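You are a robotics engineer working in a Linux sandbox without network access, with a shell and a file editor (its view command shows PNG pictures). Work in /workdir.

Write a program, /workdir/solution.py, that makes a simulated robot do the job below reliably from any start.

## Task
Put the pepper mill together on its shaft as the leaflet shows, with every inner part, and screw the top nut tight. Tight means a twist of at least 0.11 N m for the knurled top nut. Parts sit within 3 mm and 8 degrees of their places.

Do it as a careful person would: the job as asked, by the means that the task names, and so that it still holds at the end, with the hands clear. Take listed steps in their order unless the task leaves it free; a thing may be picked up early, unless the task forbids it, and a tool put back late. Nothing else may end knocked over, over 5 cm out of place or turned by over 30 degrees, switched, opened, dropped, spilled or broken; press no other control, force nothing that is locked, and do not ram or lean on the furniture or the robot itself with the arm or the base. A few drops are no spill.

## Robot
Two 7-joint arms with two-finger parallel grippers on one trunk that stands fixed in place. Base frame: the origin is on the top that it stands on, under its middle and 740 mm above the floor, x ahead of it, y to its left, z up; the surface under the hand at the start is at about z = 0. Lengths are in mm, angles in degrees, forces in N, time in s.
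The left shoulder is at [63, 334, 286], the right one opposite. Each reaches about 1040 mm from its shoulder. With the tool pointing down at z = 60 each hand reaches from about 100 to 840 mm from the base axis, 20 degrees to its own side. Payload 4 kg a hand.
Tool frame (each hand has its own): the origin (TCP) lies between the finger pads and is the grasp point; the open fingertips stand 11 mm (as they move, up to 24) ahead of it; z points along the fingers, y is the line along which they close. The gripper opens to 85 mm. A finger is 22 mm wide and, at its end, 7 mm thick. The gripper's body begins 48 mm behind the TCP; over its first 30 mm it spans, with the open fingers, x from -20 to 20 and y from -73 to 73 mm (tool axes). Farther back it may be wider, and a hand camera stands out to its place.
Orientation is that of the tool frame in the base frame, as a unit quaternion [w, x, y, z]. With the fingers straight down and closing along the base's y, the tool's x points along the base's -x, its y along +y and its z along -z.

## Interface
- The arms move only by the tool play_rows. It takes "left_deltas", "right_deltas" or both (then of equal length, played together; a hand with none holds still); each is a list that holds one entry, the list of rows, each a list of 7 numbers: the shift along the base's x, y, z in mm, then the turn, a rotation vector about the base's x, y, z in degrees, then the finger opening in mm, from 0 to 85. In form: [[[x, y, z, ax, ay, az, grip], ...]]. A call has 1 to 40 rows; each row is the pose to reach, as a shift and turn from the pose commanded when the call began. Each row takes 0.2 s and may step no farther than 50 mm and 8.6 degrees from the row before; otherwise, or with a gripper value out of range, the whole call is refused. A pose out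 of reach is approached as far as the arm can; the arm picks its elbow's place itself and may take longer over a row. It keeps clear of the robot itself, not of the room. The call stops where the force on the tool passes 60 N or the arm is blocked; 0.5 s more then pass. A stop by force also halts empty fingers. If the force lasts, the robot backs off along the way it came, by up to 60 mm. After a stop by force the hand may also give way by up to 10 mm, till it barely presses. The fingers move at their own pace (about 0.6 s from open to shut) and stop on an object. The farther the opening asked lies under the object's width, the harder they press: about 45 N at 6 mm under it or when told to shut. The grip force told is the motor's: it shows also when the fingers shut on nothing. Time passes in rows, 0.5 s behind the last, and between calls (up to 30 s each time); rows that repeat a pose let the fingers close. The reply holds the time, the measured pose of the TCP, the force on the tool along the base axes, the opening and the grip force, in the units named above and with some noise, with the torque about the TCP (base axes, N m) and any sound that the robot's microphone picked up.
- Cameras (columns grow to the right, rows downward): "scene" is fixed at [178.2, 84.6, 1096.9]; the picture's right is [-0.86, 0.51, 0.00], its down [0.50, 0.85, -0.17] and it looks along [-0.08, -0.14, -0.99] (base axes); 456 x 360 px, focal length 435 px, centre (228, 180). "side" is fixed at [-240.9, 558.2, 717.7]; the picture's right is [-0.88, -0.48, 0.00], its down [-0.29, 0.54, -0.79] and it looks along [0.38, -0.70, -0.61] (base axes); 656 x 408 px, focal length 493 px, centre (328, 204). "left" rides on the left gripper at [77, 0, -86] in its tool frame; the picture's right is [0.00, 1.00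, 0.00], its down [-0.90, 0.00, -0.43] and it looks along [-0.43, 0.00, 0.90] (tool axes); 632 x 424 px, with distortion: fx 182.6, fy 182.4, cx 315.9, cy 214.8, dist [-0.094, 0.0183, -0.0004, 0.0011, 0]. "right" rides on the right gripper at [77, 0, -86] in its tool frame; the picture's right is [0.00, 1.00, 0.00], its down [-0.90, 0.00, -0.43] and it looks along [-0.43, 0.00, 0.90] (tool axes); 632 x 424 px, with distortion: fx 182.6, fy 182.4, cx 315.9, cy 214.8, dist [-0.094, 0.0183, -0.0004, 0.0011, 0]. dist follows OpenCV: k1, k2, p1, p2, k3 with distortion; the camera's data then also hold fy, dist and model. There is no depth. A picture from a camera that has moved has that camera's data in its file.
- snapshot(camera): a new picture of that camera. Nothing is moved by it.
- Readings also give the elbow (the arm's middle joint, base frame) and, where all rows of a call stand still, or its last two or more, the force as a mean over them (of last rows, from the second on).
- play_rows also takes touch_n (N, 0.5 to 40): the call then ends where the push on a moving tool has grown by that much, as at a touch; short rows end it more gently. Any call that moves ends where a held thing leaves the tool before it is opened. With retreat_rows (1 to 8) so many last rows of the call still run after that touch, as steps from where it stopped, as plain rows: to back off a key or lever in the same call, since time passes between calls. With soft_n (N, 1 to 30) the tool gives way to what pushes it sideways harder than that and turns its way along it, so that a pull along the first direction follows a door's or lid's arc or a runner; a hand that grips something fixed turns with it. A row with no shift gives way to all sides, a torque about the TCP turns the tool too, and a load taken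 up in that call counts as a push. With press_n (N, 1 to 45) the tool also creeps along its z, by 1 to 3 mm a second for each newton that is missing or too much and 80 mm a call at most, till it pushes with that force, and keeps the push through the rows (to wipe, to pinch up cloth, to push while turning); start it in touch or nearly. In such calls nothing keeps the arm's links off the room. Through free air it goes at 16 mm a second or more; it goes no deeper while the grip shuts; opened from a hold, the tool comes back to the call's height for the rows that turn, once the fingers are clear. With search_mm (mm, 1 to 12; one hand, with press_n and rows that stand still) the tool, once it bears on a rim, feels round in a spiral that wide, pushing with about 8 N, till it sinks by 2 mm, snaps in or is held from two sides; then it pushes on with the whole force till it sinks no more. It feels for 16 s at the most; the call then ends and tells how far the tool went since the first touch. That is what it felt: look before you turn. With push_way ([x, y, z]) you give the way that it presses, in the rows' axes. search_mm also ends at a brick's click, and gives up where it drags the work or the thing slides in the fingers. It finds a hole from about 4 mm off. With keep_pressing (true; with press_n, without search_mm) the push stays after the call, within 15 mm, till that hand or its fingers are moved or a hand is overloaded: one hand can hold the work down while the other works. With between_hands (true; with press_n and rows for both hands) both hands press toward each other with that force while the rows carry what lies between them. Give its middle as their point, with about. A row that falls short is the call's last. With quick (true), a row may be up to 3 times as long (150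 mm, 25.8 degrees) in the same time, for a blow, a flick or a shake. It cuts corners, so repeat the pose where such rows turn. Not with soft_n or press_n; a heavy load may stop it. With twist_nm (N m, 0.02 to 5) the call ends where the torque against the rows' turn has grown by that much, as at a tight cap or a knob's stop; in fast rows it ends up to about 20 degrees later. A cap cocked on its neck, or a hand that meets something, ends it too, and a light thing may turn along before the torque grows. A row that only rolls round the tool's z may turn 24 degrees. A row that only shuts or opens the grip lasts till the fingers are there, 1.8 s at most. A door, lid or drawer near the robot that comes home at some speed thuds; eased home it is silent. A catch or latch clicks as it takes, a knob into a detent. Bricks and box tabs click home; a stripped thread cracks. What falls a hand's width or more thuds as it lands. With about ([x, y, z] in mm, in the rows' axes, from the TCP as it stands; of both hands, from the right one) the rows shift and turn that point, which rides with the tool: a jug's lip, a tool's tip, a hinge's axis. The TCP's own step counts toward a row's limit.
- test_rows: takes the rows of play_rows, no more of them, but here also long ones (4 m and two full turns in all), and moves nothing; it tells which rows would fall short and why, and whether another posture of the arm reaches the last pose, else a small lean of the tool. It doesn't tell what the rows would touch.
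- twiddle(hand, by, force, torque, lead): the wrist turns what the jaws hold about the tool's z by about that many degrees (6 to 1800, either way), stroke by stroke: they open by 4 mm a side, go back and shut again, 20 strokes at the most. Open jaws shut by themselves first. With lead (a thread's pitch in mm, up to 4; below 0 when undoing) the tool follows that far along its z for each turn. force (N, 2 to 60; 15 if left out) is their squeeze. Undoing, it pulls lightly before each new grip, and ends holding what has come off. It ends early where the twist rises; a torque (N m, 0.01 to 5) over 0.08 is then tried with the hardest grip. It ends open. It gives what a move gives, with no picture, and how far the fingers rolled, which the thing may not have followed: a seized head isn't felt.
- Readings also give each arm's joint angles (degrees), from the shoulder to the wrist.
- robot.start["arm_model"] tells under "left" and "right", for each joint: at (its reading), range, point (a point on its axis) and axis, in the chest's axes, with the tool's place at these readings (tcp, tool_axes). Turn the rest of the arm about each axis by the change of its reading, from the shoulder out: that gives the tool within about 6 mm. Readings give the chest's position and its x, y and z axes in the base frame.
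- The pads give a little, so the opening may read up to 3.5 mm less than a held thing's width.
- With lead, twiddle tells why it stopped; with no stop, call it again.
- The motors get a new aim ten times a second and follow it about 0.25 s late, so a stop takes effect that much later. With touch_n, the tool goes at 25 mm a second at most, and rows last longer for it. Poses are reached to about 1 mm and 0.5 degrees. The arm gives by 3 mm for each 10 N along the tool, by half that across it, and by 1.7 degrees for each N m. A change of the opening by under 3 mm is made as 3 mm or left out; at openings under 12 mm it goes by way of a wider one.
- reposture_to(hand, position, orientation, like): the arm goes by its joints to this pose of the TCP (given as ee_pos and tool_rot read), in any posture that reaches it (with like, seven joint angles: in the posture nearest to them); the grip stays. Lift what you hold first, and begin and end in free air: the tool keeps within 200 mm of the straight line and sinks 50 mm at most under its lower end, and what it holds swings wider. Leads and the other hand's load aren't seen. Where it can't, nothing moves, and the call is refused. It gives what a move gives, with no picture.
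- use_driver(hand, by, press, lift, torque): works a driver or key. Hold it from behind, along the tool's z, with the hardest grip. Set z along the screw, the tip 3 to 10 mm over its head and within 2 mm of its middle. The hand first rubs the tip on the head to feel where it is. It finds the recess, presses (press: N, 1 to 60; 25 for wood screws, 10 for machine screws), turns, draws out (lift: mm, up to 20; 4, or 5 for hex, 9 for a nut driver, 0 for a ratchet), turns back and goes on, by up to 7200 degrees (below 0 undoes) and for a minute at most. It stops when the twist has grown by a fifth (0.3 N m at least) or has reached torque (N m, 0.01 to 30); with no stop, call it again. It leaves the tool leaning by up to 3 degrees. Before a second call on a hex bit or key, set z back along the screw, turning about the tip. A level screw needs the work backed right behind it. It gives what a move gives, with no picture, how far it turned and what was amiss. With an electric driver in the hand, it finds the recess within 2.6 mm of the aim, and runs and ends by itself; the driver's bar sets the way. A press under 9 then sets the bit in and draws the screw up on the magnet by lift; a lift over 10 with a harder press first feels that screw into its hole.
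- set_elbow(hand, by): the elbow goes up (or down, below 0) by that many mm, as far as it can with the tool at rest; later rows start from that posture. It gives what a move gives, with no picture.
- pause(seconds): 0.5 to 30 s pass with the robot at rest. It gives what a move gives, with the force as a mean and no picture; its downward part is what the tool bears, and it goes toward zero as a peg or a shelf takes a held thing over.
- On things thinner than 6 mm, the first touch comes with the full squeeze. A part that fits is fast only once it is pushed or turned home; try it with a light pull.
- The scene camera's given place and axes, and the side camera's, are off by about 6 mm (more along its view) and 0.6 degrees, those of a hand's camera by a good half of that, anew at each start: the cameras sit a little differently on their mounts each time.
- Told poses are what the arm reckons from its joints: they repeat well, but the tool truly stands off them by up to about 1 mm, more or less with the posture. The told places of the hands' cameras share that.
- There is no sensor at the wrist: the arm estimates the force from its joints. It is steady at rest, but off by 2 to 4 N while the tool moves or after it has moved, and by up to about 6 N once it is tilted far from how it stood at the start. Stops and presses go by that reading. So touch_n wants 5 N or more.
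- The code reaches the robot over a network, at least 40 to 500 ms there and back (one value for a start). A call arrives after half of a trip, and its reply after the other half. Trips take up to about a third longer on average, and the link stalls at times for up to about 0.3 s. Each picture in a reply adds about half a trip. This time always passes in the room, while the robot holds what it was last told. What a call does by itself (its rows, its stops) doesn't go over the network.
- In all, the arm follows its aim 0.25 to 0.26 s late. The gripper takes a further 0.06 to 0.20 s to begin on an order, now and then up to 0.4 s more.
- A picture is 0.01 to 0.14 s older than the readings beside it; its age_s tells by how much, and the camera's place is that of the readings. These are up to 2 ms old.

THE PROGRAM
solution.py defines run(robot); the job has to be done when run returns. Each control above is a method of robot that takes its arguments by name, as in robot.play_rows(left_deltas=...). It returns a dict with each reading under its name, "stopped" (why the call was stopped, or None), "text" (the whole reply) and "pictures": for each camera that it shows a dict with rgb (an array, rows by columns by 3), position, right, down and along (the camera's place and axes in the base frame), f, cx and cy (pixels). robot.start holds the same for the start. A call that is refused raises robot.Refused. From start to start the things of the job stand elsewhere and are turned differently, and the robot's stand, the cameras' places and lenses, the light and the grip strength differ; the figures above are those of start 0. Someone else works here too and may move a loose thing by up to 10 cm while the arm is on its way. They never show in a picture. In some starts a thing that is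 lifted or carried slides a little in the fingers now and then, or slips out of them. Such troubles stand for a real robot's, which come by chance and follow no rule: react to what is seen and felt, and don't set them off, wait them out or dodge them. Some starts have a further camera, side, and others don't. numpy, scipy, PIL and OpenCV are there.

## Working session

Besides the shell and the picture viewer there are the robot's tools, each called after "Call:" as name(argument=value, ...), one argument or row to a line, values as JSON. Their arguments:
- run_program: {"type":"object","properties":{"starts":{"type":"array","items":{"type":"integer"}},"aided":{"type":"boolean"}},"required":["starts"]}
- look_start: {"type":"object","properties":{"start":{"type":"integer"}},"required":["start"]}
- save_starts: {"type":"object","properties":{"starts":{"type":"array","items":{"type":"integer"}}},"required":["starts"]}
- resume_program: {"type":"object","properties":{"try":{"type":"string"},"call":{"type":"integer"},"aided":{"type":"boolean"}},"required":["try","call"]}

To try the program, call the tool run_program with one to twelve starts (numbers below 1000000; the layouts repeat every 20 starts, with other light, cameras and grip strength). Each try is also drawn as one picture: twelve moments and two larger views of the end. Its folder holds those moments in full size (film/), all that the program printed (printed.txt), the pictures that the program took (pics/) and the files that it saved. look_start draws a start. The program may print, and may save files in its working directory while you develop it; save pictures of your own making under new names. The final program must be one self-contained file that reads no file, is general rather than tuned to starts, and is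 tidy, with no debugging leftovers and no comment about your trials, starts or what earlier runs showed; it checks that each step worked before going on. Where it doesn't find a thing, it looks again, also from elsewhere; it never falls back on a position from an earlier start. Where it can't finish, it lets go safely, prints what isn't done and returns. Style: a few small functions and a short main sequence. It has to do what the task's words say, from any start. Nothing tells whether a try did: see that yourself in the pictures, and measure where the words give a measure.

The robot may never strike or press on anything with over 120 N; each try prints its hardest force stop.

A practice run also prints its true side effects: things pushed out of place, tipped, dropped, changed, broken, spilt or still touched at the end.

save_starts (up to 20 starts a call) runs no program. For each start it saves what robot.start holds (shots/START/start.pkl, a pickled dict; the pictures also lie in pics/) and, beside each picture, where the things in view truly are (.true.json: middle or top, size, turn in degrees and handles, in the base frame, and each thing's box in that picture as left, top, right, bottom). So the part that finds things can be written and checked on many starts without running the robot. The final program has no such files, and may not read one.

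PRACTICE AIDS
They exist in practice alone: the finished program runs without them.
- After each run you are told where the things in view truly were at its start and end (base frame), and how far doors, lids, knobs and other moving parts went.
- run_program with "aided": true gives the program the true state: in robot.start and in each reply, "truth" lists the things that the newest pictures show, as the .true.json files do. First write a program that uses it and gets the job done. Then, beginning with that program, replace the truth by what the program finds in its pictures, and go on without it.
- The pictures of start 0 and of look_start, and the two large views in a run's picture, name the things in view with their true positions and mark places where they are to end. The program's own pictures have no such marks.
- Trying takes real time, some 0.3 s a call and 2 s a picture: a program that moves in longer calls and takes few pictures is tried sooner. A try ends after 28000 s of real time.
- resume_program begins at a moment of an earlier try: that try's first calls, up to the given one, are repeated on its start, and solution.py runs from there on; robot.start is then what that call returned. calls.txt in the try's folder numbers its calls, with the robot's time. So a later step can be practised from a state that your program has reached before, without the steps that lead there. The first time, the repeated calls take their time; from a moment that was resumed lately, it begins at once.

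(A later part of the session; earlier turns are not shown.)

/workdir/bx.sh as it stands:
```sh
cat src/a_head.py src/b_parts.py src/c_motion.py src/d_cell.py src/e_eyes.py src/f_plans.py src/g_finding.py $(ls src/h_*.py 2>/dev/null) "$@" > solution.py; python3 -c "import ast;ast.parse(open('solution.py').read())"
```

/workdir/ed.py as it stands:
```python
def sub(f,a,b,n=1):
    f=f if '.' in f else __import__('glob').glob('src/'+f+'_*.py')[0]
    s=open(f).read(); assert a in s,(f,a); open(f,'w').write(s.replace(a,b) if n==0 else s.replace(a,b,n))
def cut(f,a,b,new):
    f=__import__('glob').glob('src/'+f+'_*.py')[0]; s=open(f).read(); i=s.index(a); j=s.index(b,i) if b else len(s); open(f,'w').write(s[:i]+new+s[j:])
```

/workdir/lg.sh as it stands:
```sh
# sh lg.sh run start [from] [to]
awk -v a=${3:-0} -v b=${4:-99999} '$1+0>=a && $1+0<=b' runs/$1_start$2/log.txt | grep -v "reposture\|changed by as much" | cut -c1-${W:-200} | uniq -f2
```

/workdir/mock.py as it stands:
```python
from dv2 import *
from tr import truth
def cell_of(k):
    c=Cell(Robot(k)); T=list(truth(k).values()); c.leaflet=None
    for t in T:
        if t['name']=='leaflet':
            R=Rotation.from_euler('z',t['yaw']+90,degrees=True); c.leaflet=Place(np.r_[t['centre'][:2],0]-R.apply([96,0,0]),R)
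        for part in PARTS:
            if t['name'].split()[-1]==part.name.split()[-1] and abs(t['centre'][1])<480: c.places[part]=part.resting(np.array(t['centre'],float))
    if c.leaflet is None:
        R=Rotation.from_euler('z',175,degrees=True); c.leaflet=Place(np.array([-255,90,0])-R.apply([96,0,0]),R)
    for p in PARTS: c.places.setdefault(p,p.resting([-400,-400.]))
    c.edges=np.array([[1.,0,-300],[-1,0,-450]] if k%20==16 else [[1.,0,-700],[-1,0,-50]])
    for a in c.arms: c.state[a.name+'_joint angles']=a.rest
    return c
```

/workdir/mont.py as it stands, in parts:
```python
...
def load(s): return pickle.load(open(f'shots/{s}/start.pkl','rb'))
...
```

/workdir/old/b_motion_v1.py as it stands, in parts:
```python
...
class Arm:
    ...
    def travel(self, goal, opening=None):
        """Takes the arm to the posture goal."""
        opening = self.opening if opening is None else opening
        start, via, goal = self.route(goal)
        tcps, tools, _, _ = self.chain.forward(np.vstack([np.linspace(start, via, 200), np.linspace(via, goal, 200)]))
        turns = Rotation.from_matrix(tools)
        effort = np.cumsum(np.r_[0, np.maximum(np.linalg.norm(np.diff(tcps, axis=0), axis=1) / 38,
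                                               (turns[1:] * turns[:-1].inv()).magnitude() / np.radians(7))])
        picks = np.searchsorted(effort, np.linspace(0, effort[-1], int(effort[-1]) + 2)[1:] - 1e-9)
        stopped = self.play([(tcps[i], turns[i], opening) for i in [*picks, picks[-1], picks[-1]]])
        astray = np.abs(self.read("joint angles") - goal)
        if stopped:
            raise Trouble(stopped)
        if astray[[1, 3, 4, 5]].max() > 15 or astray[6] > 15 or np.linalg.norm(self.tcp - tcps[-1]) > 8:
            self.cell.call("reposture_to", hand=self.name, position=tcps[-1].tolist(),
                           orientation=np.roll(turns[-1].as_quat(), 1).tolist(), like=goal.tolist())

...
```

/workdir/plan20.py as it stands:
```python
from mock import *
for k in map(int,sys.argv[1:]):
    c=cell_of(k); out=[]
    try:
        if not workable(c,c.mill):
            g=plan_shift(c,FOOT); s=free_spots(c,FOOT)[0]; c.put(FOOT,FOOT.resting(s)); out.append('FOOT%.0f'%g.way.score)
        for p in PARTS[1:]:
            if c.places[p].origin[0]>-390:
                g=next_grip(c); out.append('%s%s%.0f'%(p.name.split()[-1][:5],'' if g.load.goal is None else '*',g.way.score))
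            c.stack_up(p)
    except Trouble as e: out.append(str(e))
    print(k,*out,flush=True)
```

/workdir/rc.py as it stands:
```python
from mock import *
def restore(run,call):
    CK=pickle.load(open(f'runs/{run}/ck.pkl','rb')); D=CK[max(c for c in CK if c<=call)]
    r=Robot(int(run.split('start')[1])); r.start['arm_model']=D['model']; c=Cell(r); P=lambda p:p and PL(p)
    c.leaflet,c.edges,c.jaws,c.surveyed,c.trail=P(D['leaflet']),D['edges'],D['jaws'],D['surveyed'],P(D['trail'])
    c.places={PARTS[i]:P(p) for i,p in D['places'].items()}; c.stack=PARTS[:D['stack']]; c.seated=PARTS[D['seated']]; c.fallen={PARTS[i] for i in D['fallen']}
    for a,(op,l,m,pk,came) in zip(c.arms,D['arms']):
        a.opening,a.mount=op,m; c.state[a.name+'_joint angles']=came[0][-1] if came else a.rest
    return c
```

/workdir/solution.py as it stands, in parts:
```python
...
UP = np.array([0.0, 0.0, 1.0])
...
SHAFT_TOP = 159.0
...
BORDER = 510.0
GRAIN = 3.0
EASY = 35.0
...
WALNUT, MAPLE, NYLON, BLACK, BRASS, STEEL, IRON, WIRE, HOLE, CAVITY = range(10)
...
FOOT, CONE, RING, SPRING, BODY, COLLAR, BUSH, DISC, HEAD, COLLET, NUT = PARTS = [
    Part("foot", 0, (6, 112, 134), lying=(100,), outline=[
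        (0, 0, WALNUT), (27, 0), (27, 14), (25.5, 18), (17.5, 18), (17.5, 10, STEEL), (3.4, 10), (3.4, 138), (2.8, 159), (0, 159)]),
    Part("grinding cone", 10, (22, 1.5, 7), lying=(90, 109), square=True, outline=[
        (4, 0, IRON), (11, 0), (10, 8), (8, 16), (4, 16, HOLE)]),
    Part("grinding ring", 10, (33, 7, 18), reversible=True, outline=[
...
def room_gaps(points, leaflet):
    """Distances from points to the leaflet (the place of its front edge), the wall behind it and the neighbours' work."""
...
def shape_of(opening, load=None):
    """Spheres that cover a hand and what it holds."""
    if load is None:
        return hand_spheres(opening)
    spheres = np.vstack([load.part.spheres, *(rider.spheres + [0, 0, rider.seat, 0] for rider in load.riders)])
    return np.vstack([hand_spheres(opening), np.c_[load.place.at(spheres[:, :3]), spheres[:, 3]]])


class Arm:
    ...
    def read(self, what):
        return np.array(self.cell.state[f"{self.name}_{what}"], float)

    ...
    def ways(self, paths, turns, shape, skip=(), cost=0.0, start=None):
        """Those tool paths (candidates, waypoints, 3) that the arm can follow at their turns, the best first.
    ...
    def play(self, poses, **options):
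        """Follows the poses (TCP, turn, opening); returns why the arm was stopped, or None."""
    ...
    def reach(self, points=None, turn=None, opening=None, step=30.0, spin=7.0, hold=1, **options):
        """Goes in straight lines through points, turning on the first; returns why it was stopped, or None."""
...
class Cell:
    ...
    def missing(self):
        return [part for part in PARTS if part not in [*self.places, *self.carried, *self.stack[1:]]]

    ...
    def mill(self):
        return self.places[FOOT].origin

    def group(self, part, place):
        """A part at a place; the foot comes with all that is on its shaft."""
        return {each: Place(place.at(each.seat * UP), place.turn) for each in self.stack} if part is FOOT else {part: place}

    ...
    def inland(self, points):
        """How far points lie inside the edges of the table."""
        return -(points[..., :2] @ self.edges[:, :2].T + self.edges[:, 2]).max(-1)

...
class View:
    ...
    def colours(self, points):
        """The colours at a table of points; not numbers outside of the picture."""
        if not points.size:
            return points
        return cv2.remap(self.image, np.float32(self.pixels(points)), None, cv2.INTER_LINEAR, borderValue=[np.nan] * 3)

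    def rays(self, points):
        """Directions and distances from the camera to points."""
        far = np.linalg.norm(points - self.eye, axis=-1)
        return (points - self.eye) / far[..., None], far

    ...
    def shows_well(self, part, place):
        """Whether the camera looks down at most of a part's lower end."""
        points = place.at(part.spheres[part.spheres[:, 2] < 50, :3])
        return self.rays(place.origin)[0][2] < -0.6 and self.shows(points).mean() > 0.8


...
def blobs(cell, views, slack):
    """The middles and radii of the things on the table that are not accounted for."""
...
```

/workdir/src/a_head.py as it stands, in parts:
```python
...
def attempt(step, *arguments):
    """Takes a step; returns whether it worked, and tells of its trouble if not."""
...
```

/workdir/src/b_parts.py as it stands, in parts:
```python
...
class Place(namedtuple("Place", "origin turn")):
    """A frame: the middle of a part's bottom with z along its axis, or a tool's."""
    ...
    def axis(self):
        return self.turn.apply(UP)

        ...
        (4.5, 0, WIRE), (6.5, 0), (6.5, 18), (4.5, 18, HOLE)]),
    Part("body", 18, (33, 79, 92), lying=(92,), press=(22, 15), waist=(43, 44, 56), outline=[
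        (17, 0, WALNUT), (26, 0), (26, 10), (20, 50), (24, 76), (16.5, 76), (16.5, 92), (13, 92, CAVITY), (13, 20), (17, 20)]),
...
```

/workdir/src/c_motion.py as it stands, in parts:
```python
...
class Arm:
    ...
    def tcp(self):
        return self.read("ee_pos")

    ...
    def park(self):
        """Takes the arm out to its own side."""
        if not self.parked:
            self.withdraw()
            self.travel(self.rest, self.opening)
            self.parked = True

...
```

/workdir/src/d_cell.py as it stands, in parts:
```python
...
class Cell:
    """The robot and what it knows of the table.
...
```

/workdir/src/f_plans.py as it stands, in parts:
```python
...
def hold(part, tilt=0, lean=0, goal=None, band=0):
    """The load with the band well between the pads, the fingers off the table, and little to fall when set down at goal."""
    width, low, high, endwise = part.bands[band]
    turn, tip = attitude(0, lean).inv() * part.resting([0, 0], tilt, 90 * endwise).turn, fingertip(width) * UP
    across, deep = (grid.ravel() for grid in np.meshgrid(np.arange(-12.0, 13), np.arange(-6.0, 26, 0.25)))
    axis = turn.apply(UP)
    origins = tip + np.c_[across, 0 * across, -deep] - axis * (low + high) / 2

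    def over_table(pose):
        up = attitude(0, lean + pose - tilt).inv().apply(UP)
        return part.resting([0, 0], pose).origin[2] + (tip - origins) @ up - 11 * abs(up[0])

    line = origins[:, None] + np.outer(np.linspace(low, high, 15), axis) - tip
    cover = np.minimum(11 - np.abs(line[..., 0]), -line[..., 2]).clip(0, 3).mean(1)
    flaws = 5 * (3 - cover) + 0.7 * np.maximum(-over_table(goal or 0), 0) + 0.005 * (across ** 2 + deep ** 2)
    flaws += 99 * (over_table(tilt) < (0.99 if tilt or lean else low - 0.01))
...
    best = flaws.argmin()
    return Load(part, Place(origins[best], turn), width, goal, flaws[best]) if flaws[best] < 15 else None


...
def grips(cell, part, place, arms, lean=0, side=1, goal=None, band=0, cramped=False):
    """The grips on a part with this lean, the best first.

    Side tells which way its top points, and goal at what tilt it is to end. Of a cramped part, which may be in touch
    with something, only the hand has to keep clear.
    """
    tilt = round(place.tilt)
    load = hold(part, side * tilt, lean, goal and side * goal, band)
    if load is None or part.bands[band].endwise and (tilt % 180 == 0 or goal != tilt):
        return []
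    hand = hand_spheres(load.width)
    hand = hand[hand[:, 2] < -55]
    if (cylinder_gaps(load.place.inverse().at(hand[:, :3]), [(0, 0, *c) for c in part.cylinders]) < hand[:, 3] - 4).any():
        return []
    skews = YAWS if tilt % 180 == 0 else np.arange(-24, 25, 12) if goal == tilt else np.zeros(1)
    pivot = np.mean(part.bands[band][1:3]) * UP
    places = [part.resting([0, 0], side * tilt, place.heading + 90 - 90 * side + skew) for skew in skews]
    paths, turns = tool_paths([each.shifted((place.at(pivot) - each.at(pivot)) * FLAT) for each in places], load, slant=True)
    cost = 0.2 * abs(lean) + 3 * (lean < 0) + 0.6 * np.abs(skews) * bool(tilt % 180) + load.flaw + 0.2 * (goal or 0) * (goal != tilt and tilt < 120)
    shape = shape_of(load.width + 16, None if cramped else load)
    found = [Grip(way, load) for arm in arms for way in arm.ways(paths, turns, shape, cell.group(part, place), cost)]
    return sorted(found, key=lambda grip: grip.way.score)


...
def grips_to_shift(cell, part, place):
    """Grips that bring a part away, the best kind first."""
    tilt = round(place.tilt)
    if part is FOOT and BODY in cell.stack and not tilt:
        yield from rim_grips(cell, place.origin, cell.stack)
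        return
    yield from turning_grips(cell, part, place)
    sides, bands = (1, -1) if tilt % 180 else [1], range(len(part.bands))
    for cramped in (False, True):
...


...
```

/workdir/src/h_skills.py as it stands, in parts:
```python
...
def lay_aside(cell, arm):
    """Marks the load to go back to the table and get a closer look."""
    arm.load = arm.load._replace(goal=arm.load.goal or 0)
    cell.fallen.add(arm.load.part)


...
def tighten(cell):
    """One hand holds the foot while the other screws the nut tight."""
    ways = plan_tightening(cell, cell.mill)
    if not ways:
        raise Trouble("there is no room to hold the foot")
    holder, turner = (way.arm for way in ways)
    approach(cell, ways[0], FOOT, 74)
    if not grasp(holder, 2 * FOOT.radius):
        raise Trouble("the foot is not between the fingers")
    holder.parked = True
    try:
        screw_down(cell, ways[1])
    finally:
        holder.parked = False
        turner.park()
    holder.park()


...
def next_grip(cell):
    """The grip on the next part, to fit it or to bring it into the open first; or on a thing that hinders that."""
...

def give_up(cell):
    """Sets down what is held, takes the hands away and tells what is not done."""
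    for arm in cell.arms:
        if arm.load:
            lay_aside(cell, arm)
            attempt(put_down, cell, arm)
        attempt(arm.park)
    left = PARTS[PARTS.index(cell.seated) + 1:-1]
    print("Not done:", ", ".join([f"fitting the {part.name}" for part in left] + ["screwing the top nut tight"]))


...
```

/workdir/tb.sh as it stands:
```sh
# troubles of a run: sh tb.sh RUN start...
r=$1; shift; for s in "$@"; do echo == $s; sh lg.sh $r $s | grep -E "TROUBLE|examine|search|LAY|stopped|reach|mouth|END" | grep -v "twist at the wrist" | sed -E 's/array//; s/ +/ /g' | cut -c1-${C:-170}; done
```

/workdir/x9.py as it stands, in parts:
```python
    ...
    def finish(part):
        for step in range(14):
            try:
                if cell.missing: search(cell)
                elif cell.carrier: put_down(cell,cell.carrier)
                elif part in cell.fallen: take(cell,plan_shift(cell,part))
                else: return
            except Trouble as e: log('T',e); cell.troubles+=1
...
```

```bash
cd /workdir && python3 - <<'E'
from ed import *
sub('b','waist=(43, 44, 56)','waist=(44, 44, 56)')
sub('f','''    flaws += 99 * ((tip - origins) @ axis - 11 * abs(axis[0]) - 35 * max(axis[2], 0) < part.shoulder + 2) * (not band)
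''','''    flaws += 99 * (abs(axis[2]) > 0.7 if band else (tip - origins) @ axis - 11 * abs(axis[0]) - 35 * max(axis[2], 0) < part.shoulder + 2)
''')
sub('f','''    cost = 0.2 * abs(lean) + 3 * (lean < 0) + 0.6 * np.abs(skews) * bool(tilt % 180) + load.flaw + 0.2 * (goal or 0) * (goal != tilt and tilt < 120)
''','''    cost = load.flaw + 6 * band + 0.2 * abs(lean) + 3 * (lean < 0) + 0.6 * np.abs(skews) * bool(tilt % 180)
    cost += 0.2 * (goal or 0) * (goal != tilt and tilt < 120)
''')
sub('h','''        turner.park()
    holder.park()
''','''        turner.park()
''')
cut('h','def give_up(cell):',None,'''def finish(cell):
    """Sets down what is held, takes the hands away, the upper one first, and tells what is not done."""
    for arm in sorted(cell.arms, key=lambda arm: -arm.tcp[2]):
        if arm.load:
            lay_aside(cell, arm)
            attempt(put_down, cell, arm)
        any(attempt(arm.park) for _ in range(3))
    left = [f"fitting the {part.name}" for part in PARTS[PARTS.index(cell.seated) + 1:-1]] + ["screwing the top nut tight"]
    print("The mill is together and its top nut is tight." if cell.tight else "Not done: " + ", ".join(left))


def run(robot):
    cell, steps, troubles = Cell(robot), Counter(), Counter()
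    while not cell.tight and steps[cell.seated] < 30 and troubles[cell.seated] < 12 and cell.vain_searches < 3:
        stage = cell.seated
        cell.troubles = troubles[stage]
        steps[stage] += 1
        troubles[stage] += not attempt(advance, cell)
    finish(cell)
''')
E
sh lg.sh 042 99 590 700 | grep -E "grasp|put down|take" | cut -c1-150; sh tb.sh 042 92 93 96 97 99 | grep -v "not between\|body\]\|'body'" | cut -c1-190 | grep -v "examine body" | head -40; cat > t.py <<'E'
from rc import *
for run,call in (('040_start81',358),('042_start92',149),('042_start99',150)):
    c=restore(run,call)
    t=time.time(); g=next_grip(c); print(run,time.time()-t, g and (g.way.score,g.way.arm.name,g.load.width,g.load.goal,g.load.flaw,180-Place(0,g.way.turn).tilt,g.onward.path[-1],180-Place(0,g.onward.turn).tilt))
E
python3 t.py
```

```text
 592.3 c276 take body left score 38 lean 45 at [  53.2 -229.3    0. ] tilt 0 -> put 0 flaw 0.3
 623.1 c292   grasp 43 reads 45.8 30.1 True
 635.9 c298 put down body [ 214.8 -150.6    0.6]
 662.0 c311 take body left score 10 lean 0 at [ 213.1 -151.4    0. ] tilt 0 -> fit
 677.6 c323   grasp 33 reads 33.9 30.3 True
== 92
 211.9 c82 TROUBLE in view_mill : the grinding ring slipped out of the fingers
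 211.9 c82 search ['grinding ring'] [153.5 129.3 190.7]
 253.8 c97 examine ring [192.9 153.4 0. ] tilt 0 -> (([192.1, 153.4, 9. ]), 0, 0) q -0.76 [ring true [192. 153. 9.] z0 tilt 0 yaw -175]
1000.7 c446 END cpu 100
== 93
 269.6 c130 TROUBLE in follow : the body is gone from its place
1064.7 c506 > play_rows ['right hand out of reach, approached as far as the arm can: row 7 (row 7: joint 6, 7 at its end (1 is at the shoulder); short by 3.0 mm and 2.0 d
1069.1 c511 > play_rows ['right hand out of reach, approached as far as the arm can: row 2 (row 2: joint 6, 7 at its end (1 is at the shoulder); short by 8.0 mm and 0.0 d
1084.8 c514 TROUBLE in tighten : right hand out of reach, approached as far as the arm can: row 2 (row 2: joint 6, 7 at its end (1 is at the shoulder); short by 8.0 mm an
1084.8 c514 END cpu 48
== 96
 308.5 c104 TROUBLE in follow : the grinding ring is gone from its place
 308.5 c104 search ['grinding ring'] [169.9 -90.7 0. ]
 339.6 c117 examine ring [ 230.3 -128.1 0. ] tilt 0 -> (([ 230.8, -128.1, 9. ]), 0, 0) q -0.20 [ring true [ 230. -129. 9.] z0 tilt 0 yaw 10]
 484.0 c187 TROUBLE in view_mill : the body slipped out of the fingers
1600.6 c641 > play_rows ['left hand out of reach, approached as far as the arm can: row 6 (row 6: joint 6, 7 at its end (1 is at the shoulder); short by 3.0 mm and 1.0 de
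1605.1 c645 > play_rows ['left hand out of reach, approached as far as the arm can: row 4 (row 4: joint 6, 7 at its end (1 is at the shoulder); short by 3.0 mm and 3.0 de
1612.2 c650 > play_rows ['left hand out of reach, approached as far as the arm can: row 2 (row 2: joint 6, 7 at its end (1 is at the shoulder); short by 8.0 mm and 0.0 de
1629.6 c654 TROUBLE in tighten : left hand out of reach, approached as far as the arm can: row 2 (row 2: joint 6, 7 at its end (1 is at the shoulder); short by 8.0 mm and
1629.6 c654 END cpu 72
== 97
 293.5 c114 TROUBLE in follow : the spring is gone from its place
 293.5 c114 search ['spring'] [187.1 -74.3 0. ]
 327.2 c127 examine spring [ 164.2 -137.1 0. ] tilt 0 -> (([ 164.1, -137.8, 9. ]), 0, 0) q 1.01 [spring true [ 163. -137. 9.] z0 tilt 0 yaw -75]
 557.1 c236 > play_rows ['stopped in row 3 (right hand): the held thing left the tool']
1183.7 c500 > play_rows ["right hand out of reach, approached as far as the arm can: row 17 (row 17: the arm would meet the robot's body; short by 0.0 mm and 7.0 degrees)
1196.0 c503 TROUBLE in tighten : right hand out of reach, approached as far as the arm can: row 17 (row 17: the arm would meet the robot's body; short by 0.0 mm and 7.0 d
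1196.0 c503 END cpu 57
== 99
 833.5 c398 TROUBLE in put_down : the guide bush slipped out of the fingers
 833.5 c398 search ['guide bush'] [169.9 -44.7 52. ]
 865.4 c412 examine bush [218.6 -67.1 0. ] tilt 0 -> (([220.1, -67.9, 8.5]), 180, 0) q 1.28 [bush true [222. -68. 9.] z0 tilt 180 yaw -12]
 900.6 c429 search ['guide bush'] [266.2 -77.4 18.2]
 927.2 c440 examine bush [264. -78. 16.] tilt 90 -> (([272.9, -74.8, 14.8]), 68, 9) q 2.13 [bush true [274. -76. 16.] z-6 tilt 88 yaw -79]
 965.6 c458 search ['guide bush'] [141.6 -74.5 1.8]
1008.0 c471 examine bush [147. -70. 0.] tilt 0 -> (([147.6, -70.3, 8.5]), 0, 0) q 1.78 [bush true [148. -70. 9.] z0 tilt 0 yaw 38]
1061.3 c503 > play_rows ['stopped in row 3 (right hand): the held thing left the tool']
1498.0 c679 > play_rows ["right hand out of reach, approached as far as the arm can: row 18 (row 18: the arm would meet the robot's body; short by 0.0 mm and 3.0 degrees)
1509.2 c682 TROUBLE in tighten : right hand out of reach, approached as far as the arm can: row 18 (row 18: the arm would meet the robot's body; short by 0.0 mm and 3.0 d
040_start81 4.125149965286255 (np.float64(47.72454778935588), 'right', 44, 92, np.float64(0.0528125), np.float64(0.0), array([171.03, -33.86,  55.22]), np.float64(0.0))
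042_start92 2.8476734161376953 (np.float64(20.809068512211077), 'left', 33, 0, np.float64(2.3541071428571465), np.float64(0.0), array([140.  , -45.  , 113.89]), np.float64(0.0))
042_start99 3.6623992919921875 (np.float64(39.63991566399235), 'right', 33, 0, np.float64(2.5758664400559415), np.float64(30.0), array([ 231.69, -102.08,  115.34]), np.float64(30.0))
```

```bash
cd /workdir && python3 - <<'E'
from ed import *
sub('f','''    cost = load.flaw + 6 * band + 0.2 * abs(lean) + 3 * (lean < 0) + 0.6 * np.abs(skews) * bool(tilt % 180)
    cost += 0.2 * (goal or 0) * (goal != tilt and tilt < 120)
''','''    cost = load.flaw + 0.2 * abs(lean) + 3 * (lean < 0) + 0.6 * np.abs(skews) * bool(tilt % 180)
    cost += 0.2 * (goal or 0) * (goal != tilt and tilt < 120) + cell.random.uniform(0, max(2 * cell.troubles - 4, 0))
''')
E
python3 t.py; cat ml.py | head -30; (timeout 550 python3 plan20.py > p0.txt 2>&1 & timeout 550 python3 mc.py 5 60 > mc1.txt 2>&1; wait); grep -c ok mc1.txt; grep -v " ok " mc1.txt; tail -22 p0.txt | cut -c1-200
```

```text
040_start81 3.6978585720062256 (np.float64(41.72454778935588), 'right', 44, 92, np.float64(0.0528125), np.float64(0.0), array([170.  , -34.  ,  55.22]), np.float64(0.0))
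042_start92 2.9187395572662354 (np.float64(20.809068512211077), 'left', 33, 0, np.float64(2.3541071428571465), np.float64(0.0), array([140.  , -45.  , 113.89]), np.float64(0.0))
042_start99 3.908005714416504 (np.float64(39.63991566399235), 'right', 33, 0, np.float64(2.5758664400559415), np.float64(30.0), array([ 231.69, -102.08,  115.34]), np.float64(30.0))
# planning of the whole job on synthetic layouts: python3 ml.py first count
from mock import *
POOL=np.array([q.origin for k in range(20) for q in cell_of(k).places.values() if q.origin[0]>-390])
def layout(seed):
    R=np.random.default_rng(seed); k=int(R.integers(20)); c=cell_of(k); c.places={}
    for p in PARTS:
        while True:
            o=POOL[R.integers(len(POOL))]+R.normal(size=3)*FLAT*25
            if k==16: o=o-[R.uniform(0,200),0,0]
            if p is FOOT and abs(o[1])>340 or abs(o[1])>440: continue
            if np.linalg.norm(o)-p.radius>66 and all(np.linalg.norm(o[:2]-a.chain.base[:2])-p.radius>68 for a in c.arms) and room_gaps(o,c.leaflet)-p.radius>22 and c.inland(o)>p.radius+20 \
               and all(np.linalg.norm(o-w.origin)-p.radius-q.radius>22 for q,w in c.places.items()): break
        c.places[p]=p.resting(o)
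    return c,k
def job(c):
    out=[]
    for step in range(30):
        if c.stack==PARTS: return out+['ok' if plan_tightening(c,c.mill) else 'FAIL tighten']
        p=PARTS[len(c.stack)]; at=c.places[p].origin[:2].round()
        try: g=next_grip(c)
        except Trouble as e: return out+['FAIL',str(e),at,c.places.get(FOOT) and c.mill[:2].round()]
        q=g.load.part
        if g.onward:
            out.append('%s%s%.0f'%(q.name.split()[-1][:5],'*' if q is p else '!',g.way.score)); c.shifted.add(q); c.put(q,q.resting(q.middle(Place(g.onward.path[-1],g.onward.turn)@g.load.place)))
        else: c.stack_up(q)
    return out+['FAIL loop']
if __name__=='__main__':
    for s in range(int(sys.argv[1]),int(sys.argv[1])+int(sys.argv[2])):
        c,k=layout(s); t=time.time(); print(s,k,*job(c),'%.0fs'%(time.time()-t),flush=True)
60
```

```bash
cd /workdir && cat p0.txt | head; cat plan20.py | head -12; (timeout 560 python3 ml.py 300 14 > p1.txt 2>&1 & timeout 560 python3 ml.py 400 14 > p2.txt 2>&1; wait); cat p1.txt p2.txt | cut -c1-150
```

```text
from mock import *
for k in map(int,sys.argv[1:]):
    c=cell_of(k); out=[]
    try:
        if not workable(c,c.mill):
            g=plan_shift(c,FOOT); s=free_spots(c,FOOT)[0]; c.put(FOOT,FOOT.resting(s)); out.append('FOOT%.0f'%g.way.score)
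        for p in PARTS[1:]:
            if c.places[p].origin[0]>-390:
                g=next_grip(c); out.append('%s%s%.0f'%(p.name.split()[-1][:5],'' if g.load.goal is None else '*',g.way.score))
            c.stack_up(p)
    except Trouble as e: out.append(str(e))
    print(k,*out,flush=True)
300 0 disc*25 head*20 colle*29 ok 13s
301 4 foot!18 ok 10s
302 16 foot!26 cone*22 body*20 disc*26 ok 21s
303 8 ring*26 ok 7s
304 15 foot!16 body*25 ok 15s
305 6 cone*26 ok 8s
306 16 cone*31 sprin*22 colla*27 colle*22 ok 14s
307 19 colla*27 ok 6s
308 12 cone*19 sprin*26 body*16 colla*24 disc*24 colle*28 ok 16s
309 11 foot!23 disc*29 nut*48 ok 13s
310 2 body*25 head*24 ok 10s
311 6 cone*22 bush*25 ok 10s
312 0 ok 4s
313 6 cone*22 head*23 colle*21 ok 12s
400 15 cone*29 sprin*39 nut*30 ok 13s
401 8 nut*31 ok 7s
402 14 sprin*20 colle*59 ok 10s
403 13 colla*27 bush*25 colle*18 nut*17 ok 13s
404 18 cone*22 sprin*20 ok 10s
405 6 ok 4s
406 16 cone*18 ring*20 body*27 colla*21 disc*26 head*23 colle*25 ok 18s
407 3 foot!21 body*40 ok 13s
408 7 colle*28 ok 6s
409 2 ok 4s
410 7 bush*20 ok 6s
411 4 cone*22 ring*20 ok 9s
412 17 sprin*17 body*14 bush*17 disc*19 head*16 colle*22 ok 17s
413 5 ring*20 ok 6s
```

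```bash
cd /workdir && sh bx.sh && awk '{n=length($0); if(n>120)a++; if(n>130)b++; if(n>140)c++} END{print NR,a,b,c}' solution.py; awk 'length($0)>130{print FILENAME": "FNR": "length($0)}' src/* | tr '\n' ' '; python3 -m pyflakes solution.py 2>&1 | head; grep -n -B3 "^# ------" solution.py | grep -v "^--$" | cut -c1-60 | head -50; tail -c 200 solution.py | od -c | tail -3
```

```text
1527 62 18 3
src/b_parts.py: 74: 141 src/b_parts.py: 88: 132 src/c_motion.py: 5: 132 src/c_motion.py: 166: 131 src/c_motion.py: 214: 142 src/d_cell.py: 7: 140 src/e_eyes.py: 166: 133 src/f_plans.py: 24: 137 src/f_plans.py: 70: 139 src/f_plans.py: 73: 136 src/f_plans.py: 141: 132 src/f_plans.py: 147: 134 src/f_plans.py: 163: 134 src/g_finding.py: 4: 136 src/g_finding.py: 62: 141 src/g_finding.py: 74: 137 src/g_finding.py: 133: 133 src/h_skills.py: 54: 134 
python3.13: No module named pyflakes
48-    return True
49-
50-
51:# -------------------------------------------------------
159-]
160-
161-
162:# ------------------------------------------------------
266-        return centres, np.r_[hand[:, 3], np.full(len(li
267-
268-
269:# ------------------------------------------------------
514-        return self.cell.look(self.name, self.mount)
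515-
516-
517:# ------------------------------------------------------
609-        return cylinders
610-
611-
612:# ------------------------------------------------------
809-    return np.float32(votes / weights)
810-
811-
812:# ------------------------------------------------------
980-    for grip in grips_to_shift(cell, part, cell.places[p
981-        if onward := putting_way(grip.way.arm, grip.load
982-            return grip._replace(onward=onward)
983:# ------------------------------------------------------
1220-    raise Trouble("not found: " + ", ".join(part.name f
1221-
1222-
1223:# -----------------------------------------------------
1290-    cell.fallen.add(arm.load.part)
1291-
1292-
1293:# -----------------------------------------------------
1468-        turner.park()
1469-
1470-
1471:# -----------------------------------------------------
0000260       c   e   l   l   )  \n                   f   i   n   i   s
0000300   h   (   c   e   l   l   )  \n
0000310
```

```bash
cd /workdir && awk 'length($0)>128{print FILENAME":"FNR":"$0}' src/* | sed 's#src/##'
```

```text
b_parts.py:74:                                 for point in np.r_[0, (radius - GRAIN) * np.exp(2j * np.pi * np.linspace(0, 1, int(radius / 2.5), False))]])
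b_parts.py:88:        (0, 0, WALNUT), (27, 0), (27, 14), (25.5, 18), (17.5, 18), (17.5, 10, STEEL), (3.4, 10), (3.4, 138), (2.8, 159), (0, 159)]),
c_motion.py:5:        (60, 13, 18, 78, 100), (60, -13, 18, 78, 100), *((0.265 * (50 - z), 0, 26 + z / 25, z, z + 80) for z in range(90, 900, 80))]
c_motion.py:166:        return self.chain.column + [(x, y, 0.9 * r, z - 0.7 * r, z + 0.7 * r) for (x, y, z), r in zip(centres[0], radii) if r > 12]
c_motion.py:214:        return self.play([(tcp, Rotation.from_rotvec(min(k / counts[0], 1) * swing) * self.turn, self.opening if opening is None else opening)
d_cell.py:7:    Fallen parts may lie any way up, and shifted ones were brought into the open; trail is the last known place of a part that went missing.
e_eyes.py:166:        faces, halo, inner, outer = (self.view.colours(points + shifts[:, None]) for points in (self.points, self.halo, *self.pairs))
f_plans.py:24:    flaws += 99 * (abs(axis[2]) > 0.7 if band else (tip - origins) @ axis - 11 * abs(axis[0]) - 35 * max(axis[2], 0) < part.shoulder + 2)
f_plans.py:70:    paths = np.stack([over + (SHAFT_TOP + 35) * UP - turns.apply([30, 0, 0]), over + (SHAFT_TOP + 25) * UP, over + SHAFT_TOP * UP, low], 1)
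f_plans.py:73:    return [way for way in ways if all((np.abs(rolls - arm.side * way.postures[-1][6] - k) < 9).any() for k in range(0, sweep + 1, 15))]
f_plans.py:141:    """A way from the posture start to set the load down at one of the spots, where it can be turned further if need be; or None."""
f_plans.py:147:        ways += [way for way in arm.ways(paths, turns, shape, cell.group(part, load.place), crosswise, start)[:3] if way.score < EASY]
f_plans.py:163:        yield from shifting_grips(cell, part, place, product((0, 15, -15, 30, -30, 45, -45, 60, 70), sides, [tilt], bands, [cramped]))
g_finding.py:4:OUTLOOKS = [(290, 60, 300, 180), (135, 30, 380, 0), (0, 140, 300, 60), (190, 190, 300, 270), (300, 310, 300, 105), (190, 440, 310, 150)]
g_finding.py:14:    return [way for arm in arms for way in arm.ways(paths, turns, shape_of(arm.opening if arm.load else 85, arm.load), cost=cost)]
g_finding.py:62:    stuff[stuff] = (cell.inland(points) > 6 + slack) & ((room_gaps(points, cell.leaflet) > 6 + slack) | (np.abs(points[:, 1]) > BORDER - 20))
g_finding.py:71:    views = sorted((view for view in views if view.shows_well(part, place)), key=lambda view: view.rays(place.origin)[1])[:count]
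g_finding.py:74:    others = {other: cell.places[other] for other in (FOOT, BODY, HEAD) if other in cell.places and other not in cell.group(part, place)}
g_finding.py:106:    """Half the width to which the square hole opens in the upper face of the drive disc; its underside has the wider lead-in."""
g_finding.py:133:        widths = [mouth(view, part.middle(judge(cell, [view], part, place, 3)[0])) for view in views if view.shows_well(part, place)]
g_finding.py:203:        cell.clutter = [(x, y, radius + 5, 0, 115) for (x, y, _), radius in blobs(cell, views, 0) if radius > 11 and abs(y) > 360]
h_skills.py:54:    if not any(arm.reach(way.path[5] - 25 * UP, way.turn, step=3.0, touch_n=6) and arm.tcp[2] < way.path[5, 2] + 2 for _ in range(3)):
```

```bash
cd /workdir && cp solution.py /tmp/before.py && awk 'length($0)>120 && length($0)<=128{print FILENAME":"FNR":"$0}' src/* | sed 's#src/##'
```

```text
a_head.py:30:GRID = np.stack(np.meshgrid(np.arange(-450, 600, GRID_STEP), np.arange(-540, 541, GRID_STEP), 0.0, indexing="ij"), -1)[:, :, 0]
b_parts.py:54:    Its seat is the height of its bottom in the mill. Its bands are where it can be gripped: the usual one (width, from, to)
b_parts.py:57:    It can lie at the given tilts, and a reversible one is the same either way up. It may stand proud of its seat when it
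b_parts.py:61:    def __init__(self, name, seat, band, outline, lying=(90,), reversible=False, square=False, proud=4, press=None, waist=None):
b_parts.py:68:        self.bands = [Band(*band), Band(*waist or (self.height, self.height / 2, self.height / 2, True))][:2 if seat else 1]
b_parts.py:71:        self.cylinders = [(self.radius, 0.0, self.height)] if seat else [(self.radius, 0.0, 18.0), (4.0, 18.0, self.height)]
b_parts.py:96:        (17, 0, WALNUT), (26, 0), (26, 10), (20, 50), (24, 76), (16.5, 76), (16.5, 92), (13, 92, CAVITY), (13, 20), (17, 20)]),
c_motion.py:46:    """Distances from points to the leaflet (the place of its front edge), the wall behind it and the neighbours' work."""
c_motion.py:131:        self.rest = self.chain.solve(np.array([[110.0, 630 * self.side, 420]]), attitude([90 * self.side]).as_matrix())[0][0]
c_motion.py:192:        effort = 0.025 * np.abs(postures[alive, 0] - (self.joints if start is None else start)).max(1) + 4 * (q[:, 5] < 10)
c_motion.py:195:        return [Way(score[i], self, postures[alive[i]], paths[alive[i]], turns[int(alive[i])]) for i in np.argsort(score)]
c_motion.py:200:            rows = [[*map(float, tcp - self.tcp), *map(float, (turn * self.turn.inv()).as_rotvec(degrees=True)), float(opening)]
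c_motion.py:231:        """Whether a load can go in a straight line from the posture start to the posture goal, with the other arm parked."""
c_motion.py:242:        """Postures that lead clear of everything from start to goal, with the other arm in the posture other; or None."""
c_motion.py:294:        """Takes the arm to the posture goal; by its joints if the wrist has to straighten or the tool gets stuck on the way."""
d_cell.py:62:        return {each: Place(place.at(each.seat * UP), place.turn) for each in self.stack} if part is FOOT else {part: place}
e_eyes.py:9:    return np.stack([profile[..., 0] * np.cos(angles), profile[..., 0] * np.sin(angles), profile[..., 1] + 0 * angles], -1)
e_eyes.py:90:        return np.stack([self.picture["cx"] + f * (x * gain + p2 * r2), self.picture["cy"] + fy * (y * gain + p1 * r2)], -1)
e_eyes.py:126:    """What a view should show of some things: shaded patches, pairs of points astride contours, and table around them."""
e_eyes.py:160:        bores, beyond = np.array([(*part.middle(place), 5.0) for part, place in things.items()]), 3 * halo - 2 * view.eye
e_eyes.py:167:        terms = ((np.minimum(misfit(faces), 4) - np.minimum(misfit(faces - self.shades) * self.evenness, 6), self.areas),
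e_eyes.py:177:    """The shift along axes, within about reach, at which the things fit the views best; held ones tend to stay as they are."""
e_eyes.py:188:    """The views' vote on each point of GRID: -1 for bare table, 1 for something within slack that is not a known cylinder."""
f_plans.py:9:    """The load with the band well between the pads, the fingers off the table, and little to fall when set down at goal."""
f_plans.py:51:    if (cylinder_gaps(load.place.inverse().at(hand[:, :3]), [(0, 0, *c) for c in part.cylinders]) < hand[:, 3] - 4).any():
f_plans.py:56:    paths, turns = tool_paths([each.shifted((place.at(pivot) - each.at(pivot)) * FLAT) for each in places], load, slant=True)
f_plans.py:85:        load = Load(FOOT, Place(np.array([short, 0, 23]), attitude(0, lean)).inverse(), 2 * FOOT.radius, 0, 0, cell.stack[1:])
f_plans.py:120:    return [spot for spot in chosen if any(grip.way.score < EASY - 5 for grip in grips(cell, part, part.resting(spot), arms))]
f_plans.py:126:    found = [grip for choice, each in product(choices, places) for grip in grips(cell, part, each, cell.arms, *choice)[:2]]
f_plans.py:131:    """The grips that turn a fallen part so far that it settles upright, or at least on its side if it is upside down."""
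g_finding.py:41:        edge = np.where((back > 0) & (np.abs(side) < 210), 1, -1 - 2 * (back > 0)) * (np.abs(back) < 21) * (np.abs(side) < 270)
g_finding.py:64:    found = [((GRID[row, column] + GRID[row + rows - 1, column + columns - 1]) / 2, max(rows, columns) * GRID_STEP / 2 - slack)
g_finding.py:83:    """The place and match of a part at its likeliest attitude around middle; each group of views is matched by itself."""
g_finding.py:89:        origin, score, quality = (np.mean(column, axis=0) for column in zip(*[(at.origin, *fit[1:]) for at, fit in found]))
g_finding.py:108:    out, along = around(np.array([1.0, 0.0]), np.radians(np.arange(0, 360, 3) + np.array([[0], [90]])))[:, :, None, None]
g_finding.py:118:    """The place of a part that seems to be here, from two close views if there is room for them; None if it is not there."""
g_finding.py:145:            _, found = trials[i, j] = best_pose(cell, [views], part, middle, 6 + slack + abs(radius - part.radius), count)
g_finding.py:182:    """Finds the leaflet, the parts and other people's things at the sides, and calibrates the hands' cameras on the way."""
h_skills.py:80:    arm.reach(None, arm.turn * Rotation.from_euler("z", angle, degrees=True), spin=spin, press_n=force, about=pivot.tolist())
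h_skills.py:294:    left = [f"fitting the {part.name}" for part in PARTS[PARTS.index(cell.seated) + 1:-1]] + ["screwing the top nut tight"]
```

```bash
cd /workdir && python3 - <<'E'
from ed import *
sub('b','''                                 for point in np.r_[0, (radius - GRAIN) * np.exp(2j * np.pi * np.linspace(0, 1, int(radius / 2.5), False))]])''',
'''                                 for rim in [np.exp(2j * np.pi * np.linspace(0, 1, int(radius / 2.5), False))]
                                 for point in np.r_[0, (radius - GRAIN) * rim]])''')
sub('b','(17.5, 10, STEEL), (3.4, 10), (3.4, 138)','(17.5, 10, STEEL),\n        (3.4, 10), (3.4, 138)')
sub('c','(60, -13, 18, 78, 100), *((','(60, -13, 18, 78, 100),\n        *((')
sub('c','''        return self.chain.column + [(x, y, 0.9 * r, z - 0.7 * r, z + 0.7 * r) for (x, y, z), r in zip(centres[0], radii) if r > 12]''',
'''        links = [(x, y, 0.9 * r, z - 0.7 * r, z + 0.7 * r) for (x, y, z), r in zip(centres[0], radii) if r > 12]
        return self.chain.column + links''')
sub('c','''        return self.play([(tcp, Rotation.from_rotvec(min(k / counts[0], 1) * swing) * self.turn, self.opening if opening is None else opening)''',
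'''        opening = self.opening if opening is None else opening
        return self.play([(tcp, Rotation.from_rotvec(min(k / counts[0], 1) * swing) * self.turn, opening)''')
sub('d','''    Fallen parts may lie any way up, and shifted ones were brought into the open; trail is the last known place of a part that went missing.
    Jaws is the line along which the fingers stood when they last worked at the mill.''','''    Fallen parts may lie any way up, and shifted ones were brought into the open. Trail is the last known place of a
    part that went missing, and jaws is the line along which the fingers stood when they last worked at the mill.''')
sub('e','''(self.view.colours(points + shifts[:, None]) for points in (self.points, self.halo, *self.pairs))''','''(self.view.colours(points + shifts[:, None])
                                     for points in (self.points, self.halo, *self.pairs))''')
sub('f','''    flaws += 99 * (abs(axis[2]) > 0.7 if band else (tip - origins) @ axis - 11 * abs(axis[0]) - 35 * max(axis[2], 0) < part.shoulder + 2)
''','''    lowest = (tip - origins) @ axis - 11 * abs(axis[0]) - 35 * max(axis[2], 0)
    flaws += 99 * (abs(axis[2]) > 0.7 if band else lowest < part.shoulder + 2)
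''')
sub('f','''    paths = np.stack([over + (SHAFT_TOP + 35) * UP - turns.apply([30, 0, 0]), over + (SHAFT_TOP + 25) * UP, over + SHAFT_TOP * UP, low], 1)
''','''    top = over + SHAFT_TOP * UP
    paths = np.stack([top + 35 * UP - turns.apply([30, 0, 0]), top + 25 * UP, top, low], 1)
''')
sub('f','''    return [way for way in ways if all((np.abs(rolls''','''    return [way for way in ways
            if all((np.abs(rolls''')
sub('f','''    """A way from the posture start to set the load down at one of the spots, where it can be turned further if need be; or None."""''','''    """A way from the posture start to set the load down at a spot where it can be turned further if need be; or None."""''')
sub('f','''        ways += [way for way in arm.ways(paths, turns, shape, cell.group(part, load.place), crosswise, start)[:3] if way.score < EASY]
''','''        found = arm.ways(paths, turns, shape, cell.group(part, load.place), crosswise, start)
        ways += [way for way in found[:3] if way.score < EASY]
''')
sub('f','''    sides, bands = (1, -1) if tilt % 180 else [1], range(len(part.bands))
''','''    leans, sides, bands = (0, 15, -15, 30, -30, 45, -45, 60, 70), (1, -1) if tilt % 180 else [1], range(len(part.bands))
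''')
sub('f','product((0, 15, -15, 30, -30, 45, -45, 60, 70), sides,','product(leans, sides,')
sub('g','(0, 140, 300, 60), (190, 190','(0, 140, 300, 60),\n            (190, 190')
sub('g','''    return [way for arm in arms for way in arm.ways(paths, turns, shape_of(arm.opening''','''    return [way for arm in arms
            for way in arm.ways(paths, turns, shape_of(arm.opening''')
sub('g','''    stuff[stuff] = (cell.inland(points) > 6 + slack) & ((room_gaps(points, cell.leaflet) > 6 + slack) | (np.abs(points[:, 1]) > BORDER - 20))
''','''    off_leaflet = (room_gaps(points, cell.leaflet) > 6 + slack) | (np.abs(points[:, 1]) > BORDER - 20)
    stuff[stuff] = (cell.inland(points) > 6 + slack) & off_leaflet
''')
sub('g','''    views = sorted((view for view in views if view.shows_well(part, place)), key=lambda view: view.rays(place.origin)[1])[:count]
''','''    views = [view for view in views if view.shows_well(part, place)]
    views = sorted(views, key=lambda view: view.rays(place.origin)[1])[:count]
''')
sub('g','''for other in (FOOT, BODY, HEAD) if other in cell.places and''','''for other in (FOOT, BODY, HEAD)
              if other in cell.places and''')
sub('g','''"""Half the width to which the square hole opens in the upper face of the drive disc; its underside has the wider lead-in."""''','''"""Half the width of the square hole in the upper face of the drive disc; its underside has the wider lead-in."""''')
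sub('g','''place, 3)[0])) for view in views if''','''place, 3)[0]))
                  for view in views if''')
sub('g','''radius in blobs(cell, views, 0) if radius > 11''','''radius in blobs(cell, views, 0)
                        if radius > 11''')
sub('h','''    if not any(arm.reach(way.path[5] - 25 * UP, way.turn, step=3.0, touch_n=6) and arm.tcp[2] < way.path[5, 2] + 2 for _ in range(3)):''','''    low = way.path[5]
    if not any(arm.reach(low - 25 * UP, way.turn, step=3.0, touch_n=6) and arm.tcp[2] < low[2] + 2 for _ in range(3)):''')
s=open('src/f_plans.py').read().rstrip('\n')+'\n\n\n'; open('src/f_plans.py','w').write(s)
E
sh bx.sh && awk 'length($0)>128' solution.py; grep -n -B2 "^# -----.*finding" solution.py; python3 t.py; timeout 300 python3 -u fake.py 60 2>&1 | tail -3; python3 - <<'E'
import ast,re
src=open('/workdir/solution.py').read(); t=ast.parse(src)
names=[n.name for n in ast.walk(t) if isinstance(n,(ast.FunctionDef,ast.ClassDef))]+[x.id for n in t.body if isinstance(n,ast.Assign) for x in ast.walk(n) if isinstance(x,ast.Name) and isinstance(x.ctx,ast.Store)]+[a.asname or a.name for n in t.body if isinstance(n,(ast.Import,ast.ImportFrom)) for a in n.names]
print('unused',[n for n in names if len(re.findall(r'\b'+n+r'\b',src))<2])
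print(re.findall(r'open\(|pickle|truth|start \d',src))
E
```

```text
993-
994-
995:# ---------------------------------------------------------------- finding things
040_start81 3.8470096588134766 (np.float64(41.72454778935588), 'right', 44, 92, np.float64(0.0528125), np.float64(0.0), array([170.  , -34.  ,  55.22]), np.float64(0.0))
042_start92 3.070783853530884 (np.float64(20.809068512211077), 'left', 33, 0, np.float64(2.3541071428571465), np.float64(0.0), array([140.  , -45.  , 113.89]), np.float64(0.0))
042_start99 3.7940633296966553 (np.float64(39.63991566399235), 'right', 33, 0, np.float64(2.5758664400559415), np.float64(30.0), array([ 231.69, -102.08,  115.34]), np.float64(30.0))
smoke ok
unused ['run', '__matmul__', 'SPRING']
[]
```

```bash
cd /workdir && mkdir -p old && cp solution.py old/final1.py
```

```text
(no output)
```

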